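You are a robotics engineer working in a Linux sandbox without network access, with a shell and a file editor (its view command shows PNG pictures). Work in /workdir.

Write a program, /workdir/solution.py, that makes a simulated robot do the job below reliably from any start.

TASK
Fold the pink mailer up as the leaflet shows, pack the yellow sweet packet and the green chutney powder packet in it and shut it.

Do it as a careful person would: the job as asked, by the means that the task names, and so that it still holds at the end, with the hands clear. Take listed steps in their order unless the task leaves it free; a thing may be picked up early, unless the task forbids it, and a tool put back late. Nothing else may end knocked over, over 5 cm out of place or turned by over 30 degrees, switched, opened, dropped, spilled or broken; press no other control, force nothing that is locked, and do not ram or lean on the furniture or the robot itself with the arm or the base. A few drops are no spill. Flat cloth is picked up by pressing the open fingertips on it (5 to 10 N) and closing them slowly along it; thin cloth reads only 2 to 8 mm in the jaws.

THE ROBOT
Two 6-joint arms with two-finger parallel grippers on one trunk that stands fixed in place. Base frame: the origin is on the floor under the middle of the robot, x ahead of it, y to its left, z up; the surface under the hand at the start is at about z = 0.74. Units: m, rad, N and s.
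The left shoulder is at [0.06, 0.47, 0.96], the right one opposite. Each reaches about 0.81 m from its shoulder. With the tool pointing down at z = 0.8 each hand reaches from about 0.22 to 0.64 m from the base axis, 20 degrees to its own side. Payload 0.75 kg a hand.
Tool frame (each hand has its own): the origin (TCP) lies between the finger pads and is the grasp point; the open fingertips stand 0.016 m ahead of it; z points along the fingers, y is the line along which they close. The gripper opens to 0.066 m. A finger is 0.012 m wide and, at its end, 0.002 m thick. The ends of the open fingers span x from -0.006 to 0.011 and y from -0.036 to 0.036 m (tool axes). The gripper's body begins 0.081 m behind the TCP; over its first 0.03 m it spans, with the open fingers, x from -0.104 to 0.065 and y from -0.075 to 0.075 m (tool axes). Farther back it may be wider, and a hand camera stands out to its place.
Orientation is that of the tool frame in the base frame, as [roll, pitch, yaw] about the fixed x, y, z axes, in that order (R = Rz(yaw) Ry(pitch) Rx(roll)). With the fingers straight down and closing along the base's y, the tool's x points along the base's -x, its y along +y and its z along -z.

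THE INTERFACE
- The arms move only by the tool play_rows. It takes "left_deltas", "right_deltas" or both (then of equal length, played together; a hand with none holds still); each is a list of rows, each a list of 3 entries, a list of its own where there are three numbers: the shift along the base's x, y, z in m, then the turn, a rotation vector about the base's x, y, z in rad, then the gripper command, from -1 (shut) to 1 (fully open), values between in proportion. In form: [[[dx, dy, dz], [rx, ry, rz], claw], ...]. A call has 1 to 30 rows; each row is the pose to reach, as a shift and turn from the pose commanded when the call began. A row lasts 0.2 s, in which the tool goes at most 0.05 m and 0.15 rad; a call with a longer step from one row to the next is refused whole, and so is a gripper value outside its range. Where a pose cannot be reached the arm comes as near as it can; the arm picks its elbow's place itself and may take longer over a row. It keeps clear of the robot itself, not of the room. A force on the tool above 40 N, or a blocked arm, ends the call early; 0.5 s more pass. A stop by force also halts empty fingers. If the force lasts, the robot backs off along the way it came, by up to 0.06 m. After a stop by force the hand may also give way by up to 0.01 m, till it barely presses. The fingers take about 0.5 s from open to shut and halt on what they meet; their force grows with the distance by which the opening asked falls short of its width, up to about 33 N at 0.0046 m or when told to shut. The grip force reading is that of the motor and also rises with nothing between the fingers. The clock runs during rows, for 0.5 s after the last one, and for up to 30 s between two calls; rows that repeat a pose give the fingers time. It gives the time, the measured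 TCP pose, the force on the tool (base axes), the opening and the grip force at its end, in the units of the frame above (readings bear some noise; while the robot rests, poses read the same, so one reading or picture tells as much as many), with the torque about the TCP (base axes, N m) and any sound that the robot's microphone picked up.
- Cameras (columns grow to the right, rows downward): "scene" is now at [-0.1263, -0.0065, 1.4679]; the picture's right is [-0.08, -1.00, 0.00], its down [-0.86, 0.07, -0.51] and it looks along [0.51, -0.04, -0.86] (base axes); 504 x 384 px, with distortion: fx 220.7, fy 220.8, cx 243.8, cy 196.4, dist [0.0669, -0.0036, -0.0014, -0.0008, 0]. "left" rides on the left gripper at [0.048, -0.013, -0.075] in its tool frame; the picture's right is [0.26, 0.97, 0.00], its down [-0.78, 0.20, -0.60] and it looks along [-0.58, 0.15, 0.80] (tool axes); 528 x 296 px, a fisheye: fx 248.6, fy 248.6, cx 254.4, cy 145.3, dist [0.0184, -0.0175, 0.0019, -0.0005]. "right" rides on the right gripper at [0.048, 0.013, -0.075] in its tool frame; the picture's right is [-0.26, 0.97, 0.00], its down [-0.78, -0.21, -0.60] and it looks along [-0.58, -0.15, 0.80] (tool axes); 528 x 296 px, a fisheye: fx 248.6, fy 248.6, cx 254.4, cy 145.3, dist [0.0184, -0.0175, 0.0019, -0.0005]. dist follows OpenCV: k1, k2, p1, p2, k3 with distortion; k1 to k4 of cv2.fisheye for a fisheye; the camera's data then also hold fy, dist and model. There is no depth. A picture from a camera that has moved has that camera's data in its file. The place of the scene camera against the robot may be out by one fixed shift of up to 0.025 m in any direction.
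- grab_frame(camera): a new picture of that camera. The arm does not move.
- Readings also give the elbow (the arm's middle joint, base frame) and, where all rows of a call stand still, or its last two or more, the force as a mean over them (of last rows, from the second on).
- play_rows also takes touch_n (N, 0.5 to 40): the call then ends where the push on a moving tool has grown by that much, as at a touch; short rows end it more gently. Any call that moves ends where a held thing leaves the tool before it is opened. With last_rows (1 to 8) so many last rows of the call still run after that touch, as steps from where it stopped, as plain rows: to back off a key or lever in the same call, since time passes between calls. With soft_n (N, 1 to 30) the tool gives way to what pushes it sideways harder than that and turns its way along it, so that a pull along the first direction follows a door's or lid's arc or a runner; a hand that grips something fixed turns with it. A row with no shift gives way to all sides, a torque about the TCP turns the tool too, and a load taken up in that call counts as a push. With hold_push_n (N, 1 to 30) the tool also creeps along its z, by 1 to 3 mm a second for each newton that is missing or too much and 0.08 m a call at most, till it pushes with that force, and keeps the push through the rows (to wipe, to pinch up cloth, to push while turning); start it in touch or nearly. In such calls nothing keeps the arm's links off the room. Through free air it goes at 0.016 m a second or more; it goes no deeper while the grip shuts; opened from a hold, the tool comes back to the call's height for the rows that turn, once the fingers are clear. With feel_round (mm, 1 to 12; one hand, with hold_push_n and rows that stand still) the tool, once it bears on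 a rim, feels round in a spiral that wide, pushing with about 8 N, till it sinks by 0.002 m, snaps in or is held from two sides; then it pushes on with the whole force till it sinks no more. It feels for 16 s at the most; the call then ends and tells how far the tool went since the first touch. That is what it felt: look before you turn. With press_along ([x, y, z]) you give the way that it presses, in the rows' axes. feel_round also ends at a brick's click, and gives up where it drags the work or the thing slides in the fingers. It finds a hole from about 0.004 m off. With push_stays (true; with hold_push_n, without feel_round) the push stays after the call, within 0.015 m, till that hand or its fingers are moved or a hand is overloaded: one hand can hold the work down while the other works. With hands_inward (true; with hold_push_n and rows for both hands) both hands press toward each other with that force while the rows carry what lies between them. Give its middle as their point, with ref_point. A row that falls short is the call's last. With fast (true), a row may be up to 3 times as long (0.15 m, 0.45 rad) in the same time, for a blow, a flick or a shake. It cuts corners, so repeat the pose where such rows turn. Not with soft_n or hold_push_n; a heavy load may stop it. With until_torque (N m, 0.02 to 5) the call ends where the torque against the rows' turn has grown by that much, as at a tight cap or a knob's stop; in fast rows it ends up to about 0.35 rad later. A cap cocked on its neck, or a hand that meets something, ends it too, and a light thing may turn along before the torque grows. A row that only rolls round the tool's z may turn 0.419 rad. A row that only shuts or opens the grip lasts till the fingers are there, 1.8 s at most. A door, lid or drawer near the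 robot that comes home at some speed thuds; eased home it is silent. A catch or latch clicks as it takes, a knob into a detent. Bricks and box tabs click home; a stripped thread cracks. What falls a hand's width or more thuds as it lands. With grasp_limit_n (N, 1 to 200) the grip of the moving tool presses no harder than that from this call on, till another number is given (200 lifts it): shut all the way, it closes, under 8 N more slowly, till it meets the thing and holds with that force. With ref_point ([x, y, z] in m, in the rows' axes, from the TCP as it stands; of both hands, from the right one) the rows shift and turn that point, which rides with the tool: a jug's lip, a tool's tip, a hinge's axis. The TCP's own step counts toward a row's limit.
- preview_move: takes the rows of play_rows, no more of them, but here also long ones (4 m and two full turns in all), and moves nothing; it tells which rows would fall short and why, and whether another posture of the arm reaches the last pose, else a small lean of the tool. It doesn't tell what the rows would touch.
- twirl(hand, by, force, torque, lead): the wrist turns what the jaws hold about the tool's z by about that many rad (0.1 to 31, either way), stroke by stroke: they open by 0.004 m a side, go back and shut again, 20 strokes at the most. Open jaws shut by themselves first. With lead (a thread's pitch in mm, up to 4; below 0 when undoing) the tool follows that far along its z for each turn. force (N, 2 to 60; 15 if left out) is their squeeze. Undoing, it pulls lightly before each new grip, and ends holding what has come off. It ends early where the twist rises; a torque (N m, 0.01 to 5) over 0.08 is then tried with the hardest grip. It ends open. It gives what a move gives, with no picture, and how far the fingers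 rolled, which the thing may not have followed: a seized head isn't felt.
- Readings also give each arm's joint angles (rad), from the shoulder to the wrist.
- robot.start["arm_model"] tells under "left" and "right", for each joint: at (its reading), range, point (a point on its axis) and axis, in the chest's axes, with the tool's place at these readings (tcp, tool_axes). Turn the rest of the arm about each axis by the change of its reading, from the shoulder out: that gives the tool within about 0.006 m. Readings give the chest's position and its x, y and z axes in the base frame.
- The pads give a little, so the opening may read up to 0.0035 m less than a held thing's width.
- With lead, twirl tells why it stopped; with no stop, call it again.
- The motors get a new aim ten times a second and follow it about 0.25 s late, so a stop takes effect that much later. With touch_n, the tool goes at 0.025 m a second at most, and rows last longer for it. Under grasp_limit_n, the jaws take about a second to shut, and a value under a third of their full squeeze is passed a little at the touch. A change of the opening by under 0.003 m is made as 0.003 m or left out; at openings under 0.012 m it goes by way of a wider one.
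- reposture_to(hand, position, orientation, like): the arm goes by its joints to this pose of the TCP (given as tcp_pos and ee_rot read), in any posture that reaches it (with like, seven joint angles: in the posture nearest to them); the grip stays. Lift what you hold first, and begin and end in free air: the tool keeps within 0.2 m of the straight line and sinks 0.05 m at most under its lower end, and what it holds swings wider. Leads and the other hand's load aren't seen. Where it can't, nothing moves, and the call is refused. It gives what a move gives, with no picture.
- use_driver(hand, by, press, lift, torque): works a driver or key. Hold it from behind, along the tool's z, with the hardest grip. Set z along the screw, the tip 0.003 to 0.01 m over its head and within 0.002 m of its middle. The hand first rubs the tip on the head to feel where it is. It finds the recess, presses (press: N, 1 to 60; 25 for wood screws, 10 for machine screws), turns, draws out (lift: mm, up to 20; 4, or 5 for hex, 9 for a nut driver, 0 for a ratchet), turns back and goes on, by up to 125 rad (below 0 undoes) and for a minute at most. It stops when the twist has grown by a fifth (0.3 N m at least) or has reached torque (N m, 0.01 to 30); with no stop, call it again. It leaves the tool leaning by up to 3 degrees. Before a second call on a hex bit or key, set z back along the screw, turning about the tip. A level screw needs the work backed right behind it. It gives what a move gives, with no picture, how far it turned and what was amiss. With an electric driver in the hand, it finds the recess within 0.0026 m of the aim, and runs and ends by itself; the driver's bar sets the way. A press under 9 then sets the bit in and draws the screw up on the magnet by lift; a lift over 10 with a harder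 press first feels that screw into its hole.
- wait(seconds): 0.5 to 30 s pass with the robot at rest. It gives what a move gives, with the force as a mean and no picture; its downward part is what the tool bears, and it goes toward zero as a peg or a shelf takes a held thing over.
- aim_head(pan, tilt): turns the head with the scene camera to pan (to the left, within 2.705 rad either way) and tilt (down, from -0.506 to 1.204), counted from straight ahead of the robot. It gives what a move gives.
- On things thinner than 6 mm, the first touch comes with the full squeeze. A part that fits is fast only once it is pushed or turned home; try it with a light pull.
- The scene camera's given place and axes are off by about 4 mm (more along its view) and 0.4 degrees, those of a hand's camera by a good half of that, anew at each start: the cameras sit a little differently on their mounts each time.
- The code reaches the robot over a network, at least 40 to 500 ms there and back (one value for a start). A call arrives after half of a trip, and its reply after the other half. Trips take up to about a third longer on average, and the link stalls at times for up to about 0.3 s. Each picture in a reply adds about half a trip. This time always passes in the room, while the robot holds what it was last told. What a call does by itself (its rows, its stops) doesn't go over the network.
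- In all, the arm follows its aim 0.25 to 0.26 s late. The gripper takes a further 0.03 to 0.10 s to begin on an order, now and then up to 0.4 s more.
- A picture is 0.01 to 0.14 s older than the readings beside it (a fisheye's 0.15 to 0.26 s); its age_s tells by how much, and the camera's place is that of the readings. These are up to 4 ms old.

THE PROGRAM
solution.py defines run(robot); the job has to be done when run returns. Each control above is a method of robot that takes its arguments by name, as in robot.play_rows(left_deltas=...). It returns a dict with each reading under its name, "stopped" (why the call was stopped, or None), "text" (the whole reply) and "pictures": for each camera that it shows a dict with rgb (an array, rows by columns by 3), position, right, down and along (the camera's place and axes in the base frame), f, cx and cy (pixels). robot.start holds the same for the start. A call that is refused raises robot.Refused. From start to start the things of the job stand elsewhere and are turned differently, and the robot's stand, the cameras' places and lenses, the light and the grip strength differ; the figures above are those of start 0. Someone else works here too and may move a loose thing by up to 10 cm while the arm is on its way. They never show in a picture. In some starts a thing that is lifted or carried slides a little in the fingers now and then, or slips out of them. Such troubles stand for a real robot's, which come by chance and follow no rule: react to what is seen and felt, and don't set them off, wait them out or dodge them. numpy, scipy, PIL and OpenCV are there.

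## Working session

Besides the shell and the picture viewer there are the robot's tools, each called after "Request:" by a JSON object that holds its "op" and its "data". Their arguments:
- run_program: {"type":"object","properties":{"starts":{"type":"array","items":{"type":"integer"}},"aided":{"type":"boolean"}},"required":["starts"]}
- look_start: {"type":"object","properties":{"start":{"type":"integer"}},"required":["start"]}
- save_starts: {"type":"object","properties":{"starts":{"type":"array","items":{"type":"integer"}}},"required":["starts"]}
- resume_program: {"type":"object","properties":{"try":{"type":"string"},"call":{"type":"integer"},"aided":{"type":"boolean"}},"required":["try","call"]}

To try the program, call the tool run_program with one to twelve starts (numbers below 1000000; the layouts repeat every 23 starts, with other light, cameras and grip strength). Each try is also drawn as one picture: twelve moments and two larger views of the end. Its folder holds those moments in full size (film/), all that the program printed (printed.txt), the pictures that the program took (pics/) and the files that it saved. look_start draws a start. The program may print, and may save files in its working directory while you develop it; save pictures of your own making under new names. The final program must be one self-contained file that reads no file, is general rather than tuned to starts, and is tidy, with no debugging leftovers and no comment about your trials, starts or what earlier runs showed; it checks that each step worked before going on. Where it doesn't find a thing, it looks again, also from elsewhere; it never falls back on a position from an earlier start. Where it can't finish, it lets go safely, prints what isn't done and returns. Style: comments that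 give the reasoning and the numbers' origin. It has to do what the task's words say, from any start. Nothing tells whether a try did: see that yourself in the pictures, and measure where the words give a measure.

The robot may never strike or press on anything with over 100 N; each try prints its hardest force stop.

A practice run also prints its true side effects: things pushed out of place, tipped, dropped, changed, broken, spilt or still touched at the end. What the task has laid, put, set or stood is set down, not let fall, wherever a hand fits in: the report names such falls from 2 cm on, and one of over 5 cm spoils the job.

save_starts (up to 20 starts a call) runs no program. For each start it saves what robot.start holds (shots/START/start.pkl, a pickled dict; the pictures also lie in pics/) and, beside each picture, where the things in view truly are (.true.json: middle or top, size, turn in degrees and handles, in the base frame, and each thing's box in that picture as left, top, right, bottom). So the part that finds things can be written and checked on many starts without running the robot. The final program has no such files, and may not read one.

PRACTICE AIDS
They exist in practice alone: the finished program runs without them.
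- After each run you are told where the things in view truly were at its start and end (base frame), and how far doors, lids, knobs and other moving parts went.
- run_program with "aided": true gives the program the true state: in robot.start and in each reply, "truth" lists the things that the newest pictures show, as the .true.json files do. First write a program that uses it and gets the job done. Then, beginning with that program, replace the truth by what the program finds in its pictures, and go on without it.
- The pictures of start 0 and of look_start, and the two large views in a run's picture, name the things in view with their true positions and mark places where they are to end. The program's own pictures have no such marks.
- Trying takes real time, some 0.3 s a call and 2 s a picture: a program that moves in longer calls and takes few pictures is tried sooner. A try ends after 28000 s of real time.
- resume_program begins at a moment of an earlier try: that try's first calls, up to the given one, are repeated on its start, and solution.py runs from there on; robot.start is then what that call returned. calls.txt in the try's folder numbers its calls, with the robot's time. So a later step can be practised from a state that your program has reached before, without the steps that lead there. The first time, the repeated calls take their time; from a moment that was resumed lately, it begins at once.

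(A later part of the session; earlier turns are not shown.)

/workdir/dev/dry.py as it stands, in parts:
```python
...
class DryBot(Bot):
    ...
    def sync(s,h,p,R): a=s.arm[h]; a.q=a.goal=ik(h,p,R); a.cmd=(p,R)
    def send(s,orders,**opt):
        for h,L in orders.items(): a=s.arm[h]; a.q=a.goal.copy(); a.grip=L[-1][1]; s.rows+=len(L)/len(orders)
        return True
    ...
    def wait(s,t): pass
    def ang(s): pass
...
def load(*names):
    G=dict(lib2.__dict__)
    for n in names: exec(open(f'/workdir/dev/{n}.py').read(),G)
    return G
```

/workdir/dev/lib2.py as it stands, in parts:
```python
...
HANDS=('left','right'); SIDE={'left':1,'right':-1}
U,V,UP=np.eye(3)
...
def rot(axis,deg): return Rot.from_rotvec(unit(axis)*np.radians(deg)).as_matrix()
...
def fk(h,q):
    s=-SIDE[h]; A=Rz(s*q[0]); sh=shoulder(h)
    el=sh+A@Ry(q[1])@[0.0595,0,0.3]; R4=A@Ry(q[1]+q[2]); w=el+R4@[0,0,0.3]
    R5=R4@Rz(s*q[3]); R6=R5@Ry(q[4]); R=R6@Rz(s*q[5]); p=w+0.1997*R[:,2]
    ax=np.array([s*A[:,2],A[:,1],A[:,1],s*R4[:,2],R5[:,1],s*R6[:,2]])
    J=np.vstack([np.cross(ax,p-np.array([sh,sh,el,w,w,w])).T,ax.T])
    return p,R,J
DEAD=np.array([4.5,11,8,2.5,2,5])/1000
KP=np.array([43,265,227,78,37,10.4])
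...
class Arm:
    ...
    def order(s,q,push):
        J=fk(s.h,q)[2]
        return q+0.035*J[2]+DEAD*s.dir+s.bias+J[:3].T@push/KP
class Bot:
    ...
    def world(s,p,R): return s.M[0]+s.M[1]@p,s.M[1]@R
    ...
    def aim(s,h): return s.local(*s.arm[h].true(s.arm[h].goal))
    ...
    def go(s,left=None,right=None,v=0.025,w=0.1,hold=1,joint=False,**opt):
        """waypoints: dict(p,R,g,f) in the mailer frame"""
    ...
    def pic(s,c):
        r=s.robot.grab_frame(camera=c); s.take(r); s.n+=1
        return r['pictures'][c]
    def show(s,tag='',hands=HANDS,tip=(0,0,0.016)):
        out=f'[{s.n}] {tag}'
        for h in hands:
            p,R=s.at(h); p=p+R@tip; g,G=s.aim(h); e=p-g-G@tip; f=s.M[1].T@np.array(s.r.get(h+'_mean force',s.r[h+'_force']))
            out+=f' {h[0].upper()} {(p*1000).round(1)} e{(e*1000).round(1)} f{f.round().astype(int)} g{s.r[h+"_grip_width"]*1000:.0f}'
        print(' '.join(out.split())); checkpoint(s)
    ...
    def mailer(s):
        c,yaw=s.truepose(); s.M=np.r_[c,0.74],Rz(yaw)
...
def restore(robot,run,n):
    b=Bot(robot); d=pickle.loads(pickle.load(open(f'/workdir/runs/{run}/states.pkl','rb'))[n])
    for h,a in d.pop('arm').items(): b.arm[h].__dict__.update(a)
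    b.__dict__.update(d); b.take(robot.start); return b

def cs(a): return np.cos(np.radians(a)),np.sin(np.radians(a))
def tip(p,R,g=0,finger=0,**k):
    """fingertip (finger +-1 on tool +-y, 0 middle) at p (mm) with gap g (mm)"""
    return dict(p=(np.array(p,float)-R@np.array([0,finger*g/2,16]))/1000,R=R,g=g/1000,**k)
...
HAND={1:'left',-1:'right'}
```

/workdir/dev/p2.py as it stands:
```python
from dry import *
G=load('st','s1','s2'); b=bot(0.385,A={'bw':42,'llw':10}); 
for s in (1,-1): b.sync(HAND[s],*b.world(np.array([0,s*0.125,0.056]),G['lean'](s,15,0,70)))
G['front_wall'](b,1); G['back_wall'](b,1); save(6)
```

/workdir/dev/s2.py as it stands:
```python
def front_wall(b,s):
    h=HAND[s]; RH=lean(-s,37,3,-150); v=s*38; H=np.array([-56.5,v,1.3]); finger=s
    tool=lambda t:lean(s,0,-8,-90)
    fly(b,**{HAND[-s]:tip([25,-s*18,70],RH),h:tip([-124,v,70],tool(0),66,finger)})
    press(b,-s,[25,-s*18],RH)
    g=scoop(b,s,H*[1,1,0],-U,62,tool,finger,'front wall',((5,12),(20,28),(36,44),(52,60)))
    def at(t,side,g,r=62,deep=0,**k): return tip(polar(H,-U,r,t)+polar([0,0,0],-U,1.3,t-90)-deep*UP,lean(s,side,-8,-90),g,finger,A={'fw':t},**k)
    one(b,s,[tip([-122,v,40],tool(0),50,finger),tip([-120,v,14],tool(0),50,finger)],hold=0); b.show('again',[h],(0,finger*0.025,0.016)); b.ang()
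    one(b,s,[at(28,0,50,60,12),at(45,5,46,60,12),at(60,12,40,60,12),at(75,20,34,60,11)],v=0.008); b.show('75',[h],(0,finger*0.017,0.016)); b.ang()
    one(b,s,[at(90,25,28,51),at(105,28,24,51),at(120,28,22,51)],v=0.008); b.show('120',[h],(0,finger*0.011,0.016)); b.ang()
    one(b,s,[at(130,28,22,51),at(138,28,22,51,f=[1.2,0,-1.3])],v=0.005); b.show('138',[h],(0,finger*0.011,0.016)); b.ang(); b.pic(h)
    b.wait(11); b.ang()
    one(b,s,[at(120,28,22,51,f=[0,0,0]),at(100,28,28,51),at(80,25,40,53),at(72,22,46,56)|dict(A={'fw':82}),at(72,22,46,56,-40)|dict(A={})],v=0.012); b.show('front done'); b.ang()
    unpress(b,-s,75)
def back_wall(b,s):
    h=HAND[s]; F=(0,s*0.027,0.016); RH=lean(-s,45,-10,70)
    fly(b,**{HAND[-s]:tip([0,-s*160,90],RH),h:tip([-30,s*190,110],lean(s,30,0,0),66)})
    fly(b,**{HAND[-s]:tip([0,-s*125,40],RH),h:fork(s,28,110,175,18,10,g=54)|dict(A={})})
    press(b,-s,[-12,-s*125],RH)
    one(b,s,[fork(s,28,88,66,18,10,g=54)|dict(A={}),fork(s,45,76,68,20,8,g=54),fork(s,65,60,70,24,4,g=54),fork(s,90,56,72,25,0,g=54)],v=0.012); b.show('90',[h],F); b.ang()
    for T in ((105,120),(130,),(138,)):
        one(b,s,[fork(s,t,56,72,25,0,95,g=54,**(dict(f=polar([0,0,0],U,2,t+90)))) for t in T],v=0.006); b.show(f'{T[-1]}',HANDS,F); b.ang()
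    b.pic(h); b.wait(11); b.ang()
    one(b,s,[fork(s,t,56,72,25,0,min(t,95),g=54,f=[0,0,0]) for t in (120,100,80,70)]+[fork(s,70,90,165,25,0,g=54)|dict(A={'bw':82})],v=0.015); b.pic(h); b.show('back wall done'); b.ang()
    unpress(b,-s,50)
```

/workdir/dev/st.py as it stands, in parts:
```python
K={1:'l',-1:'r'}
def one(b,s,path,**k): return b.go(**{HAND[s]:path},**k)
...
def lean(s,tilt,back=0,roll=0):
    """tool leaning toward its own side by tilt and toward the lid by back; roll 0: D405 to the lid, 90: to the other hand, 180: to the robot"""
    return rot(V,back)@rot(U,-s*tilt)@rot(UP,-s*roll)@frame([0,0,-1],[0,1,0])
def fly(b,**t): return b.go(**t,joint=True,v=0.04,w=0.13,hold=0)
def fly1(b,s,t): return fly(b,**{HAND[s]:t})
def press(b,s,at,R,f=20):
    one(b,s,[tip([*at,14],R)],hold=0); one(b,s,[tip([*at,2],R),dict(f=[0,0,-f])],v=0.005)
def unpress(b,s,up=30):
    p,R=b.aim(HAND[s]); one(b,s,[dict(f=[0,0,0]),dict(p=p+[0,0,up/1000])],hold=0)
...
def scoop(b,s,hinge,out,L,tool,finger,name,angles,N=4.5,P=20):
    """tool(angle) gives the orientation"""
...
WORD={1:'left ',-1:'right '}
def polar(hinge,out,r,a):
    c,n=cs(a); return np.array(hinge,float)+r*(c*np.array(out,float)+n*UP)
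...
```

```bash
cd /workdir/dev; cat > an9.py <<'E'
import sys,glob; from lib2 import *
D=[]
for r in sys.argv[1:]:
    for h,n,goal,qc,q,d,f in pickle.load(open(glob.glob(f'../runs/{r}*/log.pkl')[0],'rb')):
        p,R,J=fk(h,goal)
        if abs(qc-goal-0.035*J[2]-DEAD*d).max()>0.002 or p[2]<0.775: continue
        if np.linalg.norm(fk(h,q)[0]-p)>0.007: continue
        D.append((h,qc-q,d,J[2],goal,q))
for h in HANDS:
    S=[x for x in D if x[0]==h]; print(h,len(S))
    for j in range(6):
        o=''
        for sg in (1,-1):
            T=[x for x in S if x[2][j]*sg>0.9 and abs(x[1][j])>0]
            y=np.array([x[1][j] for x in T])*1000; l=np.array([x[3][j] for x in T])
            if len(T)<3: continue
            A=np.c_[np.ones(len(T)),l]; c=np.linalg.lstsq(A,y,rcond=None)[0] if j in(1,2,4) else np.array([y.mean(),0]); e=y-A@c
            o+=f' | dir{sg:+d} n{len(T)} {c[0]:.1f}+{c[1]:.1f}*l sd{e.std():.1f} resid_now {np.mean(y-35*l-DEAD[j]*1000*sg):.1f} l={l.mean():.2f}'
        print(' j',j,o)
E
python3 an9.py 021 022 023 024 025 026 020
```

```text
left 41
 j 0  | dir+1 n17 5.6+0.0*l sd2.6 resid_now 1.1 l=0.00 | dir-1 n21 -4.4+0.0*l sd1.4 resid_now 0.1 l=0.00
 j 1  | dir+1 n22 7.6+30.5*l sd4.0 resid_now -0.9 l=-0.55 | dir-1 n19 1.0+69.2*l sd3.3 resid_now -5.1 l=-0.50
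 j 2  | dir+1 n25 22.5+88.4*l sd5.7 resid_now 0.0 l=-0.27 | dir-1 n16 -41.0+-87.6*l sd4.2 resid_now 3.2 l=-0.30
 j 3  | dir+1 n26 6.2+0.0*l sd4.0 resid_now 0.9 l=0.08 | dir-1 n15 -0.4+0.0*l sd5.5 resid_now 0.5 l=0.05
 j 4  | dir+1 n22 0.8+34.1*l sd4.2 resid_now -1.2 l=0.05 | dir-1 n16 -1.6+23.9*l sd4.5 resid_now 0.3 l=0.01
 j 5  | dir+1 n12 6.9+0.0*l sd6.1 resid_now 1.9 l=0.00 | dir-1 n26 -6.4+0.0*l sd4.1 resid_now -1.4 l=-0.00
right 18
 j 0  | dir+1 n6 3.4+0.0*l sd2.3 resid_now -1.1 l=0.00 | dir-1 n9 -4.3+0.0*l sd1.2 resid_now 0.2 l=0.00
 j 1  | dir+1 n9 3.4+21.6*l sd1.7 resid_now -0.2 l=-0.55 | dir-1 n8 0.1+65.1*l sd2.7 resid_now -3.4 l=-0.48
 j 2  | dir+1 n5 55.0+205.8*l sd2.4 resid_now 1.1 l=-0.27 | dir-1 n11 16.9+103.5*l sd2.6 resid_now 3.6 l=-0.31
 j 3  | dir+1 n11 7.4+0.0*l sd6.6 resid_now 3.1 l=0.05 | dir-1 n6 1.5+0.0*l sd4.3 resid_now 2.6 l=0.04
 j 4  | dir+1 n6 4.3+73.6*l sd1.8 resid_now 1.3 l=-0.02 | dir-1 n11 -1.4+14.6*l sd2.6 resid_now 0.9 l=-0.01
 j 5  | dir+1 n8 7.2+0.0*l sd6.5 resid_now 2.2 l=0.00 | dir-1 n9 -10.5+0.0*l sd4.8 resid_now -5.5 l=-0.00
```

```bash
cd /workdir; cat > dev/e10.py <<'E'
def run(robot):
    b=Bot(robot); b.M=np.array([0.385,0,0.74]),np.eye(3); D=[]; rg=np.random.default_rng(0)
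    for s in (1,-1): b.sync(HAND[s],*b.world(np.array([0,s*0.16,0.2]),lean(s,10)))
    for p,a in (([130,140,70],(15,0,0)),([0,220,70],(15,0,90)),([-110,110,80],(0,-8,-90)),([60,100,110],(60,0,20)),([0,90,70],(20,0,120)),([-20,110,110],(70,10,-30)),([120,260,70],(0,0,0)),([-60,260,140],(10,0,60))):
        fly(b,**{HAND[s]:tip([p[0],s*p[1],p[2]],lean(s,*a)) for s in (1,-1)})
        d=rg.choice([-1,1],6)
        for k in range(4):
            orders={}; 
            for h,arm in b.arm.items():
                orders[h]=[]
                for i in range(6):
                    arm.goal=arm.goal+d*0.004; arm.dir=d.astype(float); orders[h].append((arm.order(arm.goal,arm.push),0.03))
                orders[h]+=orders[h][-1:]
            b.send(orders)
            for h,arm in b.arm.items(): D.append((h,arm.goal.copy(),orders[h][-1][0],arm.q.copy(),d.copy(),b.r[h+'_force']))
            d=-d if k!=1 else d*rg.choice([-1,1],6)
    pickle.dump(D,open('fr.pkl','wb'))
E
./mk lib2 st e10
```

```text
(no output)
```

Request:
{"op": "run_program", "data": {"starts": [3,30,57], "aided": true}}

```text
start 3: the program ran to its end; ended at 102 s after 43 calls; force stops 0; side effects: none; picture: runs/027_start3/film.png
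truly, at the start (base frame, m): pink mailer middle [0.334, -0.015, 0.741], turned -90.0 degrees; yellow sweet packet middle [0.421, 0.314, 0.751], turned 158.0 degrees; pink mailer inside top [0.338, -0.015, 0.743], turned -90.0 degrees; green chutney powder packet middle [0.551, -0.204, 0.749], turned -39.0 degrees; pink mailer left wall top middle [0.334, 0.143, 0.741], turned to 0.0 degrees (shut 90.0, open 0.0); pink mailer left inner wall middle [0.334, 0.177, 0.741], turned to 0.0 degrees (shut 90.0, open 0.0); pink mailer left back ear middle [0.421, 0.098, 0.741], turned to 0.0 degrees (shut 90.0, open 0.0); pink mailer left outer wall middle [0.334, 0.108, 0.741], turned to -0.0 degrees (shut 90.0, open 0.0); pink mailer left lid wing middle [0.509, 0.088, 0.741], turned to 0.0 degrees (shut 90.0, open 0.0); pink mailer left front ear middle [0.248, 0.098, 0.741], turned to -0.0 degrees (shut 90.0, open 0.0); pink mailer back wall middle [0.423, -0.015, 0.741], turned to -0.0 degrees (shut 90.0, open 0.0); pink mailer lid middle [0.509, -0.015, 0.741], turned to -0.0 degrees (shut 90.0, open 0.0); pink mailer front wall middle [0.247, -0.015, 0.741], turned to 0.0 degrees (shut 90.0, open 0.0); pink mailer tuck flap middle [0.592, -0.015, 0.741], turned to -0.0 degrees (shut 90.0, open 0.0); pink mailer right back ear middle [0.421, -0.127, 0.741], turned to 0.0 degrees (shut 90.0, open 0.0); pink mailer right outer wall middle [0.334, -0.137, 0.741], turned to -0.0 degrees (shut 90.0, open 0.0)
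truly, at the end (base frame, m): pink mailer middle [0.334, -0.015, 0.741], turned -90.0 degrees; yellow sweet packet middle [0.421, 0.314, 0.751], turned 158.0 degrees; pink mailer inside top [0.338, -0.015, 0.743], turned -90.0 degrees; green chutney powder packet middle [0.551, -0.204, 0.749], turned -39.0 degrees; pink mailer right inner wall middle [0.334, -0.206, 0.741], turned to 0.0 degrees (shut 90.0, open 0.0); pink mailer left inner wall middle [0.334, 0.177, 0.741], turned to 0.0 degrees (shut 90.0, open 0.0); pink mailer right wall top middle [0.334, -0.172, 0.741], turned to 0.0 degrees (shut 90.0, open 0.0); pink mailer left wall top middle [0.334, 0.143, 0.741], turned to 0.0 degrees (shut 90.0, open 0.0); pink mailer right outer wall middle [0.334, -0.137, 0.741], turned to -0.0 degrees (shut 90.0, open 0.0); pink mailer left outer wall middle [0.334, 0.108, 0.741], turned to -0.0 degrees (shut 90.0, open 0.0); pink mailer right front ear middle [0.248, -0.127, 0.741], turned to -0.0 degrees (shut 90.0, open 0.0); pink mailer right back ear middle [0.421, -0.127, 0.741], turned to 0.0 degrees (shut 90.0, open 0.0); pink mailer left front ear middle [0.248, 0.098, 0.741], turned to -0.0 degrees (shut 90.0, open 0.0); pink mailer left back ear middle [0.421, 0.098, 0.741], turned to 0.0 degrees (shut 90.0, open 0.0); pink mailer right lid wing middle [0.509, -0.117, 0.741], turned to 0.0 degrees (shut 90.0, open 0.0); pink mailer left lid wing middle [0.509, 0.088, 0.741], turned to 0.0 degrees (shut 90.0, open 0.0)
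truly, parts that move: pink mailer left wall top turns from 90 (shut) to 0 (open) degrees: 0 at the start, 0 to 0 on the way, 0 at the end; pink mailer left inner wall turns from 90 (shut) to 0 (open) degrees: 0 at the start, 0 to 0 on the way, 0 at the end; pink mailer left back ear turns from 90 (shut) to 0 (open) degrees: 0 at the start, 0 to 0 on the way, 0 at the end; pink mailer left outer wall turns from 90 (shut) to 0 (open) degrees: -0 at the start, -0 to -0 on the way, -0 at the end; pink mailer left lid wing turns from 90 (shut) to 0 (open) degrees: 0 at the start, 0 to 0 on the way, 0 at the end; pink mailer left front ear turns from 90 (shut) to 0 (open) degrees: -0 at the start, -0 to -0 on the way, -0 at the end; pink mailer back wall turns from 90 (shut) to 0 (open) degrees: -0 at the start, -0 to -0 on the way, -0 at the end; pink mailer lid turns from 90 (shut) to 0 (open) degrees: -0 at the start, -0 to -0 on the way, -0 at the end

start 30: the program ran to its end; ended at 103 s after 43 calls; force stops 0; side effects: none; picture: runs/027_start30/film.png
truly, at the start (base frame, m): pink mailer middle [0.377, -0.113, 0.741], turned -96.0 degrees; yellow sweet packet middle [0.333, 0.194, 0.751], turned 15.0 degrees; pink mailer inside top [0.381, -0.114, 0.743], turned -96.0 degrees; green chutney powder packet middle [0.47, -0.327, 0.749], turned -63.0 degrees; pink mailer left inner wall middle [0.396, 0.077, 0.741], turned to 0.0 degrees (shut 90.0, open 0.0); pink mailer left wall top middle [0.393, 0.043, 0.741], turned to 0.0 degrees (shut 90.0, open 0.0); pink mailer left outer wall middle [0.389, 0.009, 0.741], turned to -0.0 degrees (shut 90.0, open 0.0); pink mailer left front ear middle [0.302, 0.007, 0.741], turned to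 -0.0 degrees (shut 90.0, open 0.0); pink mailer left back ear middle [0.475, -0.01, 0.741], turned to 0.0 degrees (shut 90.0, open 0.0); pink mailer front wall middle [0.29, -0.105, 0.741], turned to 0.0 degrees (shut 90.0, open 0.0); pink mailer right outer wall middle [0.366, -0.235, 0.741], turned to -0.0 degrees (shut 90.0, open 0.0); pink mailer right wall top middle [0.362, -0.27, 0.741], turned to 0.0 degrees (shut 90.0, open 0.0); pink mailer right front ear middle [0.28, -0.217, 0.741], turned to -0.0 degrees (shut 90.0, open 0.0); pink mailer right inner wall middle [0.359, -0.304, 0.741], turned to 0.0 degrees (shut 90.0, open 0.0); pink mailer back wall middle [0.465, -0.122, 0.741], turned to -0.0 degrees (shut 90.0, open 0.0); pink mailer left lid wing middle [0.561, -0.028, 0.741], turned to 0.0 degrees (shut 90.0, open 0.0)
truly, at the end (base frame, m): pink mailer middle [0.377, -0.113, 0.741], turned -96.0 degrees; yellow sweet packet middle [0.333, 0.194, 0.751], turned 15.0 degrees; pink mailer inside top [0.381, -0.114, 0.743], turned -96.0 degrees; green chutney powder packet middle [0.47, -0.327, 0.749], turned -63.0 degrees; pink mailer right wall top middle [0.362, -0.27, 0.741], turned to 0.0 degrees (shut 90.0, open 0.0); pink mailer right outer wall middle [0.366, -0.235, 0.741], turned to -0.0 degrees (shut 90.0, open 0.0); pink mailer right inner wall middle [0.359, -0.304, 0.741], turned to 0.0 degrees (shut 90.0, open 0.0); pink mailer right front ear middle [0.28, -0.217, 0.741], turned to -0.0 degrees (shut 90.0, open 0.0); pink mailer right back ear middle [0.453, -0.234, 0.741], turned to 0.0 degrees (shut 90.0, open 0.0); pink mailer front wall middle [0.29, -0.105, 0.741], turned to 0.0 degrees (shut 90.0, open 0.0); pink mailer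 left inner wall middle [0.396, 0.077, 0.741], turned to 0.0 degrees (shut 90.0, open 0.0); pink mailer back wall middle [0.465, -0.122, 0.741], turned to -0.0 degrees (shut 90.0, open 0.0); pink mailer right lid wing middle [0.541, -0.232, 0.741], turned to 0.0 degrees (shut 90.0, open 0.0); pink mailer left wall top middle [0.393, 0.043, 0.741], turned to 0.0 degrees (shut 90.0, open 0.0); pink mailer left front ear middle [0.302, 0.007, 0.741], turned to -0.0 degrees (shut 90.0, open 0.0); pink mailer left outer wall middle [0.389, 0.009, 0.741], turned to -0.0 degrees (shut 90.0, open 0.0)
truly, parts that move: pink mailer left inner wall turns from 90 (shut) to 0 (open) degrees: 0 at the start, 0 to 0 on the way, 0 at the end; pink mailer left wall top turns from 90 (shut) to 0 (open) degrees: 0 at the start, 0 to 0 on the way, 0 at the end; pink mailer left outer wall turns from 90 (shut) to 0 (open) degrees: -0 at the start, -0 to -0 on the way, -0 at the end; pink mailer left front ear turns from 90 (shut) to 0 (open) degrees: -0 at the start, -0 to -0 on the way, -0 at the end; pink mailer left back ear turns from 90 (shut) to 0 (open) degrees: 0 at the start, 0 to 0 on the way, 0 at the end; pink mailer front wall turns from 90 (shut) to 0 (open) degrees: 0 at the start, 0 to 0 on the way, 0 at the end; pink mailer right outer wall turns from 90 (shut) to 0 (open) degrees: -0 at the start, -0 to -0 on the way, -0 at the end; pink mailer right wall top turns from 90 (shut) to 0 (open) degrees: 0 at the start, 0 to 0 on the way, 0 at the end

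start 57: the program ran to its end; ended at 107 s after 43 calls; force stops 0; side effects: none; picture: runs/027_start57/film.png
truly, at the start (base frame, m): pink mailer middle [0.293, -0.042, 0.741], turned -71.0 degrees; yellow sweet packet middle [0.453, 0.183, 0.751], turned -15.0 degrees; pink mailer inside top [0.296, -0.041, 0.743], turned -71.0 degrees; green chutney powder packet middle [0.235, -0.332, 0.749], turned 50.0 degrees; pink mailer left back ear middle [0.339, 0.092, 0.741], turned to 0.0 degrees (shut 90.0, open 0.0); pink mailer back wall middle [0.376, -0.014, 0.741], turned to -0.0 degrees (shut 90.0, open 0.0); pink mailer left outer wall middle [0.253, 0.074, 0.741], turned to -0.0 degrees (shut 90.0, open 0.0); pink mailer left lid wing middle [0.425, 0.111, 0.741], turned to 0.0 degrees (shut 90.0, open 0.0); pink mailer left wall top middle [0.242, 0.107, 0.741], turned to 0.0 degrees (shut 90.0, open 0.0); pink mailer lid middle [0.458, 0.014, 0.741], turned to -0.0 degrees (shut 90.0, open 0.0); pink mailer left inner wall middle [0.231, 0.139, 0.741], turned to 0.0 degrees (shut 90.0, open 0.0); pink mailer left front ear middle [0.175, 0.037, 0.741], turned to -0.0 degrees (shut 90.0, open 0.0); pink mailer front wall middle [0.21, -0.07, 0.741], turned to 0.0 degrees (shut 90.0, open 0.0); pink mailer right back ear middle [0.411, -0.121, 0.741], turned to 0.0 degrees (shut 90.0, open 0.0); pink mailer tuck flap middle [0.536, 0.04, 0.741], turned to -0.0 degrees (shut 90.0, open 0.0); pink mailer right lid wing middle [0.491, -0.084, 0.741], turned to 0.0 degrees (shut 90.0, open 0.0)
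truly, at the end (base frame, m): pink mailer middle [0.293, -0.042, 0.741], turned -71.0 degrees; yellow sweet packet middle [0.453, 0.183, 0.751], turned -15.0 degrees; pink mailer inside top [0.296, -0.041, 0.743], turned -71.0 degrees; green chutney powder packet middle [0.235, -0.332, 0.749], turned 50.0 degrees; pink mailer right inner wall middle [0.354, -0.224, 0.741], turned to 0.0 degrees (shut 90.0, open 0.0); pink mailer right wall top middle [0.343, -0.191, 0.741], turned to 0.0 degrees (shut 90.0, open 0.0); pink mailer right outer wall middle [0.332, -0.158, 0.741], turned to -0.0 degrees (shut 90.0, open 0.0); pink mailer right front ear middle [0.246, -0.176, 0.741], turned to -0.0 degrees (shut 90.0, open 0.0); pink mailer left inner wall middle [0.231, 0.139, 0.741], turned to 0.0 degrees (shut 90.0, open 0.0); pink mailer right back ear middle [0.411, -0.121, 0.741], turned to 0.0 degrees (shut 90.0, open 0.0); pink mailer left back ear middle [0.339, 0.092, 0.741], turned to 0.0 degrees (shut 90.0, open 0.0); pink mailer left wall top middle [0.242, 0.107, 0.741], turned to 0.0 degrees (shut 90.0, open 0.0); pink mailer left lid wing middle [0.425, 0.111, 0.741], turned to 0.0 degrees (shut 90.0, open 0.0); pink mailer left outer wall middle [0.253, 0.074, 0.741], turned to -0.0 degrees (shut 90.0, open 0.0); pink mailer front wall middle [0.21, -0.07, 0.741], turned to 0.0 degrees (shut 90.0, open 0.0); pink mailer right lid wing middle [0.491, -0.084, 0.741], turned to 0.0 degrees (shut 90.0, open 0.0)
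truly, parts that move: pink mailer left back ear turns from 90 (shut) to 0 (open) degrees: 0 at the start, 0 to 0 on the way, 0 at the end; pink mailer back wall turns from 90 (shut) to 0 (open) degrees: -0 at the start, -0 to -0 on the way, -0 at the end; pink mailer left outer wall turns from 90 (shut) to 0 (open) degrees: -0 at the start, -0 to -0 on the way, -0 at the end; pink mailer left lid wing turns from 90 (shut) to 0 (open) degrees: 0 at the start, 0 to 0 on the way, 0 at the end; pink mailer left wall top turns from 90 (shut) to 0 (open) degrees: 0 at the start, 0 to 0 on the way, 0 at the end; pink mailer lid turns from 90 (shut) to 0 (open) degrees: -0 at the start, -0 to -0 on the way, -0 at the end; pink mailer left inner wall turns from 90 (shut) to 0 (open) degrees: 0 at the start, 0 to 0 on the way, 0 at the end; pink mailer left front ear turns from 90 (shut) to 0 (open) degrees: -0 at the start, -0 to -0 on the way, -0 at the end
```

```bash
cd /workdir/dev; cat > an9.py <<'E'
import sys,glob; from lib2 import *
def levers(h,q):
    # gravity levers (m) of forearm middle, wrist, hand middle about shoulder / elbow / roll / wrist pitch
    p,R,J=fk(h,q); c=p-0.11*R[:,2]; Jc=J[:3]+np.cross(J[3:].T,c-p).T
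    el=0.0595*np.cos(q[1])+0.3*np.sin(q[1]); fa=0.3*np.sin(q[1]+q[2])
    return -Jc[2],el,fa
for st in (3,30,57):
  D=pickle.load(open(f'../runs/027_start{st}/fr.pkl','rb'))
  for h in HANDS:
    S=[x for x in D if x[0]==h]; o=f'{st} {h[0]}'
    for j in range(6):
        y=np.array([x[2][j]-x[3][j] for x in S])*1000; d=np.array([x[4][j] for x in S]); L=[levers(h,x[3]) for x in S]; l=np.array([x[0][j] for x in L])
        if j==1: l=np.array([x[0][1]+0.6*x[1]+0.2*x[2] for x in L])/1.5
        A=np.c_[d,d*abs(l),l,np.ones(len(y))] if j in(1,2) else np.c_[d,l,np.ones(len(y))] if j in (3,4) else np.c_[d,np.ones(len(y))]
        c=np.linalg.lstsq(A,y,rcond=None)[0]; o+=f' |{j}: '+','.join(f'{v:.1f}' for v in c)+f' sd{(y-A@c).std():.1f}'
    print(o); print('     now err', np.array([x[1]-x[3] for x in S]).std(0)*1000, 'l',np.round([np.mean([levers(h,x[3])[0][j] for x in S]) for j in (1,2)],2))
E
python3 an9.py
```

```text
3 l |0: 5.0,-0.2 sd1.6 |1: 6.2,15.3,-50.5,1.3 sd1.7 |2: 0.0,26.2,-10.0,-5.9 sd2.7 |3: 1.7,-87.9,0.5 sd2.7 |4: 2.3,-62.6,-0.5 sd3.1 |5: 4.6,-0.5 sd3.8
     now err [1.696  2.4684 3.4891 2.8055 3.0988 3.8179] l [0.43 0.24]
3 r |0: 4.2,-1.1 sd1.9 |1: 1.8,23.9,-52.2,3.1 sd1.8 |2: 7.6,-7.5,-50.9,4.2 sd2.7 |3: 2.6,-105.4,0.6 sd3.3 |4: 2.1,-67.7,-0.5 sd2.9 |5: 4.1,-1.8 sd3.5
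     now err [1.937  2.8706 3.4634 3.3176 2.8793 3.6535] l [0.43 0.24]
30 l |0: 4.9,-0.7 sd1.4 |1: 3.3,21.0,-54.6,3.5 sd1.4 |2: 1.0,20.5,-33.7,-0.0 sd2.2 |3: 2.9,-137.7,0.1 sd3.3 |4: 1.0,-67.7,0.1 sd2.5 |5: 6.1,-0.2 sd3.7
     now err [1.4179 2.5332 3.1647 3.4943 2.6637 3.867 ] l [0.43 0.24]
30 r |0: 4.8,-0.4 sd1.8 |1: 1.9,23.3,-56.3,3.8 sd1.7 |2: 5.8,3.4,-17.2,-4.1 sd3.0 |3: 2.4,-120.0,0.5 sd3.6 |4: 2.2,-57.3,-0.3 sd3.1 |5: 3.6,-0.6 sd4.7
     now err [1.8332 2.7679 3.416  3.6957 3.154  4.9353] l [0.43 0.24]
57 l |0: 6.0,-1.1 sd1.5 |1: 0.3,29.5,-59.0,5.1 sd1.4 |2: 11.5,-24.8,-1.4,-8.2 sd2.4 |3: 1.4,-113.6,1.4 sd2.7 |4: 1.4,-39.6,-0.5 sd2.8 |5: 4.0,-1.4 sd3.4
     now err [2.1775 3.1337 3.8422 2.9728 3.0626 3.5732] l [0.43 0.24]
57 r |0: 4.6,-0.5 sd1.4 |1: 4.6,19.4,-52.7,2.8 sd1.3 |2: 2.2,15.1,-22.4,-3.5 sd2.6 |3: 1.4,-90.0,0.6 sd2.9 |4: 1.8,-56.2,-0.5 sd2.2 |5: 2.1,0.6 sd3.7
     now err [1.3854 2.5534 3.4801 3.0456 2.2889 4.6497] l [0.43 0.24]
```

```bash
cd /workdir/dev; cat > an9.py <<'E'
import sys,glob; from lib2 import *
S=[x for st in (3,30,57) for x in pickle.load(open(f'../runs/027_start{st}/fr.pkl','rb'))]
Y=np.array([x[2]-x[3] for x in S])*1000; Dd=np.array([x[4] for x in S]); P=Y*0
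for back in (0.0,0.08,0.13):
  L=[];JJ=[]
  for x in S:
    p,R,J=fk(x[0],x[3]); L.append((J[:3]+np.cross(J[3:].T,-back*R[:,2]).T)[2]); JJ.append(J[:3])
  L=np.array(L); o=f'{back}'
  for j in range(6):
    y,d,l=Y[:,j],Dd[:,j],L[:,j]
    A=np.c_[d,d*abs(l),l,np.ones(len(y))] if j==1 else np.c_[d,l] if j in (2,3,4) else np.c_[d]
    c=np.linalg.lstsq(A,y,rcond=None)[0]; o+=f' |{j}: '+','.join(f'{v:.1f}' for v in c)+f' sd{(y-A@c).std():.1f}'; P[:,j]=A@c
  print(o,' tip mm',np.array([J@e for J,e in zip(JJ,Y-P)]).std(0))
print('now',np.array([J@(x[1]-x[3]) for J,x in zip(JJ,S)]).std(0)*1000,np.array([J@(x[1]-x[3]) for J,x in zip(JJ,S)]).mean(0)*1000)
print(np.corrcoef((Y-P).T).round(1))
E
python3 an9.py
```

```text
0.0 |0: 4.9 sd1.7 |1: 1.9,21.4,51.2,5.1 sd2.0 |2: 5.9,32.1 sd2.8 |3: 2.0,56.7 sd3.2 |4: 1.8,24.5 sd2.8 |5: 4.1 sd4.1  tip mm [0.7244 0.5956 0.7682]
0.08 |0: 4.9 sd1.7 |1: 1.8,22.4,53.6,5.4 sd1.8 |2: 5.9,33.8 sd2.8 |3: 2.0,94.6 sd3.2 |4: 1.8,40.8 sd2.8 |5: 4.1 sd4.1  tip mm [0.6806 0.5869 0.6079]
0.13 |0: 4.9 sd1.7 |1: 2.0,22.6,53.8,5.0 sd1.8 |2: 6.0,34.9 sd2.8 |3: 2.0,162.5 sd3.2 |4: 1.8,70.1 sd2.8 |5: 4.1 sd4.1  tip mm [0.6691 0.5883 0.5992]
now [0.821  0.7479 1.1386] [0.3082 0.0045 0.9285]
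[[ 1.  -0.1  0.  -0.5 -0.2  0.4]
 [-0.1  1.  -0.6  0.1  0.6 -0.1]
 [ 0.  -0.6  1.   0.2 -0.6 -0.1]
 [-0.5  0.1  0.2  1.   0.1 -0.7]
 [-0.2  0.6 -0.6  0.1  1.  -0.1]
 [ 0.4 -0.1 -0.1 -0.7 -0.1  1. ]]
```

```bash
cd /workdir; python3 - <<'E'
s=open('dev/lib2.py').read()
s=s.replace("DEAD=np.array([4.5,11,8,2.5,2,5])/1000","DEAD=np.array([4.9,1.9,6.5,2,1.8,4.1])/1000; SAG=np.array([0,53.6,34,95,41,0])/1000")
s=s.replace("""        J=fk(s.h,q)[2]
        return q+0.035*J[2]+DEAD*s.dir+s.bias+J[:3].T@push/KP""","""        p,R,J=fk(s.h,q); at=lambda z:J[:3]+np.cross(J[3:].T,z*R[:,2]).T; lever=at(-0.08)[2]; dead=DEAD.copy(); dead[1]+=0.0225*abs(lever[1])
        return q+SAG*lever+[0,0.0054,0,0,0,0]+dead*s.dir+s.bias+at(0.016).T@push/KP""")
open('dev/lib2.py','w').write(s)
s=open('dev/s2.py').read()
s=s.replace("((5,12),(20,28),(36,44),(52,60)))","((5,12),(20,),(28,),(36,44),(52,60)),N=7)")
open('dev/s2.py','w').write(s)
E
cat > dev/r.py <<'E'
def run(robot):
    b=restore(robot,'025_start3',33); front_wall(b,1); b.pic('scene'); b.mailer(); b.show('front')
    if b.T['front wall']['now']>60: back_wall(b,1)
E
./mk lib2 st s1 s2 r
```

```text
(no output)
```

Request:
{"op": "resume_program", "data": {"try": "025_start3", "call": 33, "aided": true}}

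```text
start 3: the program ran to its end; ended at 109 s after 23 calls; force stops 0; side effects: none; picture: runs/028_start3/film.png
truly, at the start (base frame, m): pink mailer middle [0.334, -0.015, 0.741], turned -90.0 degrees; yellow sweet packet middle [0.421, 0.314, 0.751], turned 158.0 degrees; pink mailer inside top [0.338, -0.015, 0.743], turned -90.0 degrees; green chutney powder packet middle [0.551, -0.204, 0.749], turned -39.0 degrees; pink mailer left wall top middle [0.334, 0.143, 0.741], turned to 0.0 degrees (shut 90.0, open 0.0); pink mailer left inner wall middle [0.334, 0.177, 0.741], turned to 0.0 degrees (shut 90.0, open 0.0); pink mailer left back ear middle [0.421, 0.098, 0.741], turned to 0.0 degrees (shut 90.0, open 0.0); pink mailer left outer wall middle [0.334, 0.108, 0.741], turned to -0.0 degrees (shut 90.0, open 0.0); pink mailer left lid wing middle [0.509, 0.088, 0.741], turned to 0.0 degrees (shut 90.0, open 0.0); pink mailer left front ear middle [0.248, 0.098, 0.741], turned to -0.0 degrees (shut 90.0, open 0.0); pink mailer back wall middle [0.423, -0.015, 0.741], turned to -0.0 degrees (shut 90.0, open 0.0); pink mailer lid middle [0.509, -0.015, 0.741], turned to -0.0 degrees (shut 90.0, open 0.0); pink mailer front wall middle [0.247, -0.015, 0.741], turned to 0.0 degrees (shut 90.0, open 0.0); pink mailer tuck flap middle [0.592, -0.015, 0.741], turned to -0.0 degrees (shut 90.0, open 0.0); pink mailer right back ear middle [0.421, -0.127, 0.741], turned to 0.0 degrees (shut 90.0, open 0.0); pink mailer right outer wall middle [0.334, -0.137, 0.741], turned to -0.0 degrees (shut 90.0, open 0.0)
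truly, at the end (base frame, m): pink mailer middle [0.383, 0.001, 0.741], turned -92.0 degrees; yellow sweet packet middle [0.421, 0.314, 0.751], turned 158.0 degrees; pink mailer inside top [0.387, 0.001, 0.743], turned -92.0 degrees; green chutney powder packet middle [0.551, -0.204, 0.749], turned -39.0 degrees; pink mailer back wall middle [0.464, -0.001, 0.761], turned to 37.1 degrees (shut 90.0, open 0.0); pink mailer front wall middle [0.295, 0.004, 0.742], turned to 0.1 degrees (shut 90.0, open 0.0); pink mailer right back ear middle [0.459, -0.114, 0.76], turned to 0.0 degrees (shut 90.0, open 0.0); pink mailer lid middle [0.533, -0.004, 0.813], turned to -0.1 degrees (shut 90.0, open 0.0); pink mailer right outer wall middle [0.379, -0.121, 0.742], turned to 0.1 degrees (shut 90.0, open 0.0); pink mailer left front ear middle [0.3, 0.116, 0.742], turned to 0.0 degrees (shut 90.0, open 0.0); pink mailer right lid wing middle [0.53, -0.106, 0.813], turned to 0.0 degrees (shut 90.0, open 0.0); pink mailer left outer wall middle [0.387, 0.124, 0.742], turned to 0.0 degrees (shut 90.0, open 0.0); pink mailer right wall top middle [0.378, -0.156, 0.742], turned to 0.3 degrees (shut 90.0, open 0.0); pink mailer right front ear middle [0.292, -0.108, 0.742], turned to 0.0 degrees (shut 90.0, open 0.0); pink mailer left back ear middle [0.467, 0.111, 0.76], turned to 0.0 degrees (shut 90.0, open 0.0); pink mailer left wall top middle [0.388, 0.158, 0.742], turned to 0.1 degrees (shut 90.0, open 0.0)
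truly, parts that move: pink mailer left wall top turns from 90 (shut) to 0 (open) degrees: 0 at the start, 0 to 0.2 on the way, 0.1 at the end; pink mailer left inner wall turns from 90 (shut) to 0 (open) degrees: 0 at the start, 0 to 0 on the way, -0 at the end; pink mailer left back ear turns from 90 (shut) to 0 (open) degrees: 0 at the start, 0 to 0 on the way, 0 at the end; pink mailer left outer wall turns from 90 (shut) to 0 (open) degrees: -0 at the start, -0 to 0.1 on the way, 0 at the end; pink mailer left lid wing turns from 90 (shut) to 0 (open) degrees: 0 at the start, 0 to 10 on the way, 9.9 at the end; pink mailer left front ear turns from 90 (shut) to 0 (open) degrees: -0 at the start, -0 to -0 on the way, 0 at the end; pink mailer back wall turns from 90 (shut) to 0 (open) degrees: -0 at the start, -0 to 37.1 on the way, 37.1 at the end; pink mailer lid turns from 90 (shut) to 0 (open) degrees: -0 at the start, -0.1 to -0 on the way, -0.1 at the end
front wall (r66.8,a-1.9,s0.1) d0,0 w0.0 |(r60.7,a-2.2,s1.9) d1,0 w-0.0 |(r56.8,a8.6,s-3.0) d4,2 w9.2 |(r56.8,a15.3,s-3.1) d4,2 w15.3 |(r33.0,a59.8,s-14.8) d2,2 w0.1 |(r43.2,a70.6,s-14.5) d2,3 w0.1 |(r48.7,a81.2,s-13.2) d2,3 w0.1 |
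[45] scooped L [-37.7 52.5 52.1] e[22.7 14.5 -4. ] f[0 2 0] g53
     M [0.382 0.001] d(2,3,-1.7)  bw=37 llw=10?
[48] again L [-120.1 39.1 13.5] e[-0.1 1.2 -0.5] f[0 2 1] g50
     M [0.382 0.001] d(2,3,-1.7)  bw=37 llw=10?
[49] 75 L [-72.6 37.6 48.4] e[ 0.7 -0.4 0.5] f[ 2 -3 -2] g34
     M [0.382 0.001] d(2,3,-1.7)  bw=37 llw=10?
[50] 120 L [-33.4 37.7 46.1] e[-1.3 -0.3 -0. ] f[-2 2 1] g21
     M [0.382 0.001] d(2,3,-1.7)  bw=37 llw=10?
[51] 138 L [-13.1 41.9 35.3] e[ 6.3 3.9 -1.1] f[-2 2 1] g21
     M [0.382 0.001] d(2,3,-1.7)  bw=37 llw=10?
     M [0.382 0.001] d(2,3,-1.7)  bw=37 llw=10?
[54] front done L [-53.6 36.4 97.4] e[-1.4 -1.6 0.1] f[ 0 0 -1] g46 R [ 22.6 -15.3 2.1] e[-2.7 2.4 -0.2] f[-3 -5 26] g0
     M [0.382 0.001] d(2,3,-1.7)  bw=37 llw=10?
[56] front L [-57.6 31.6 97.7] e[-1.3 -1.7 0.3] f[ 0 -1 -2] g46 R [ 23. -18.5 80. ] e[0.1 1.5 2.7] f[2 3 0] g0
```

```bash
cd /workdir
python3 - <<'E'
s=open('dev/s2.py').read()
a=s.index('def back_wall')
s='''def front_wall(b,s):
    h=HAND[s]; k=K[s]; RH=lean(-s,37,3,-150); v=s*38; H=np.array([-56.5,v,1.3]); finger=s; F=(0,s*0.033,0.016)
    fly(b,**{HAND[-s]:tip([-42,-s*12,60],RH),h:tip([-82,s*143,70],lean(s,15),66,s)})
    press(b,-s,[-42,-s*12],RH)
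    scoop(b,s,[-82,s*87.4,0],s*V,50.1,lambda t:lean(s,15),s,WORD[s]+'front ear',((5,12),(20,),(27,),(34,)),N=4)
    def under(t,v,lead,r=40,**k): return tip(polar([-56.5,s*v,1.3],-U,r,t)-6*cs(t)[1]*U,rot(UP,s*min(t,15))@rot(V,t/3)@lean(s,90-lead),66,s,A={'fw':t},**k)
    one(b,s,[tip([-96,s*148,25],lean(s,35),66,s),tip([-96,s*148,8],lean(s,61),66,s),under(0,144,29)],hold=0)
    one(b,s,[under(0,94,29)],v=0.008); b.show('under',[h],F); b.ang()
    one(b,s,[under(10,90,25),under(20,82,20),under(36,76,14)],v=0.006); b.show('36',[h],F); b.ang(); b.pic(h); b.wait(2)
    one(b,s,[under(20,80,20),under(10,90,25),under(6,150,27)|dict(A={'fw':15,k+'fe':12})],v=0.015,hold=0); b.ang()
    tool=lean(s,0,-8,-90)
    b.go(**{h:[tip([-96,s*160,70],lean(s,30),66,s)],HAND[-s]:[dict(f=[0,0,0],p=b.aim(HAND[-s])[0]+[0,0,0.025]),tip([25,-s*18,28],RH)]},hold=0)
    press(b,-s,[25,-s*18],RH)
    fly1(b,s,tip([-126,v,50],tool,50,finger))
    def at(t,side,g,r=62,deep=0,**k): return tip(polar(H,-U,r,t)+polar([0,0,0],-U,1.3,t-90)-deep*UP,lean(s,side,-8,-90),g,finger,A={'fw':t},**k)
    one(b,s,[tip([-124,v,4],tool,50,finger)],hold=0); b.show('again',[h],(0,finger*0.025,0.016)); b.ang()
    one(b,s,[at(14,0,50,63,11,f=2*U),at(28,0,50,62,11)],v=0.005);  b.show('28',[h],(0,finger*0.025,0.016)); b.ang()
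    one(b,s,[at(45,5,46,61,12,f=1.5*U),at(60,12,40,60,12),at(75,20,34,60,11)],v=0.008); b.show('75',[h],(0,finger*0.017,0.016)); b.ang()
    one(b,s,[at(90,22,28,51),at(105,22,24,51),at(120,22,22,51)],v=0.008); b.show('120',[h],(0,finger*0.011,0.016)); b.ang()
    one(b,s,[at(130,22,22,51),at(138,22,22,51,f=[1.2,0,-1.3])],v=0.005); b.show('138',[h],(0,finger*0.011,0.016)); b.ang(); b.pic(h)
    b.wait(11); b.ang()
    one(b,s,[at(120,22,22,51,f=[0,0,0]),at(100,22,28,51),at(80,22,40,53),at(72,22,46,56)|dict(A={'fw':82}),at(72,22,46,56,-40)|dict(A={})],v=0.012); b.show('front done'); b.ang()
    unpress(b,-s,75)
'''+s[a:]
open('dev/s2.py','w').write(s)
E
cd dev; python3 p2.py
```

```text
left front ear 
-- scooped
  L[-96 92 38] f+/lfe:-5
-- under
  L[-93 87 51] rail/tab:6
  L[-87 85 60] rail/tab:3
-- 36
  L[-93 85 51] rail/tab:6
  L[-101  38  23] rail/PLAT:16
-- again
-- 28
-- 75
  R[ 26 -28 15] d405/rfe:6
-- 120
-- 138
-- front done
-- 90
-- 120
  L[-6 86 49] f-/lfe:-6
-- 130
  L[-12 86 44] f-/lfe:-11 f-/llw:-4
-- 138
-- back wall done
```

```bash
cd /workdir; sed -i 's/under(10,90,25),under(20,82,20),under(36,76,14)/under(10,90,27),under(20,82,23),under(36,76,19)/; s/under(20,80,20),under(10,90,25),under(6,150,27)/under(20,80,23),under(10,90,27),under(6,150,28)/' dev/s2.py; sed -i "s/G\['front_wall'\](b,1)/G['front_wall'](b,-1)/" dev/p2.py; cd dev; python3 p2.py | tr '\n' ';'; cd ..; sed -i 's/front_wall(b,1)/front_wall(b,-1)/' dev/r.py; ./mk lib2 st s1 s2 r
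```

```text
right front ear ;-- scooped;  R[-96 -92 38] f-/rfe:-5;-- under;  R[-95 -90 45] f-/rfe:-5;-- 36;  R[-95 -90 45] f-/rfe:-5;  R[-101 -38  23] rail/PLAT:16;-- again;-- 28;-- 75;  L[26 28 15] d405/lfe:6;-- 120;-- 138;-- front done;-- 90;-- 120;-- 130;  L[-12 86 44] f-/llw:-4;-- 138;-- back wall done;
```

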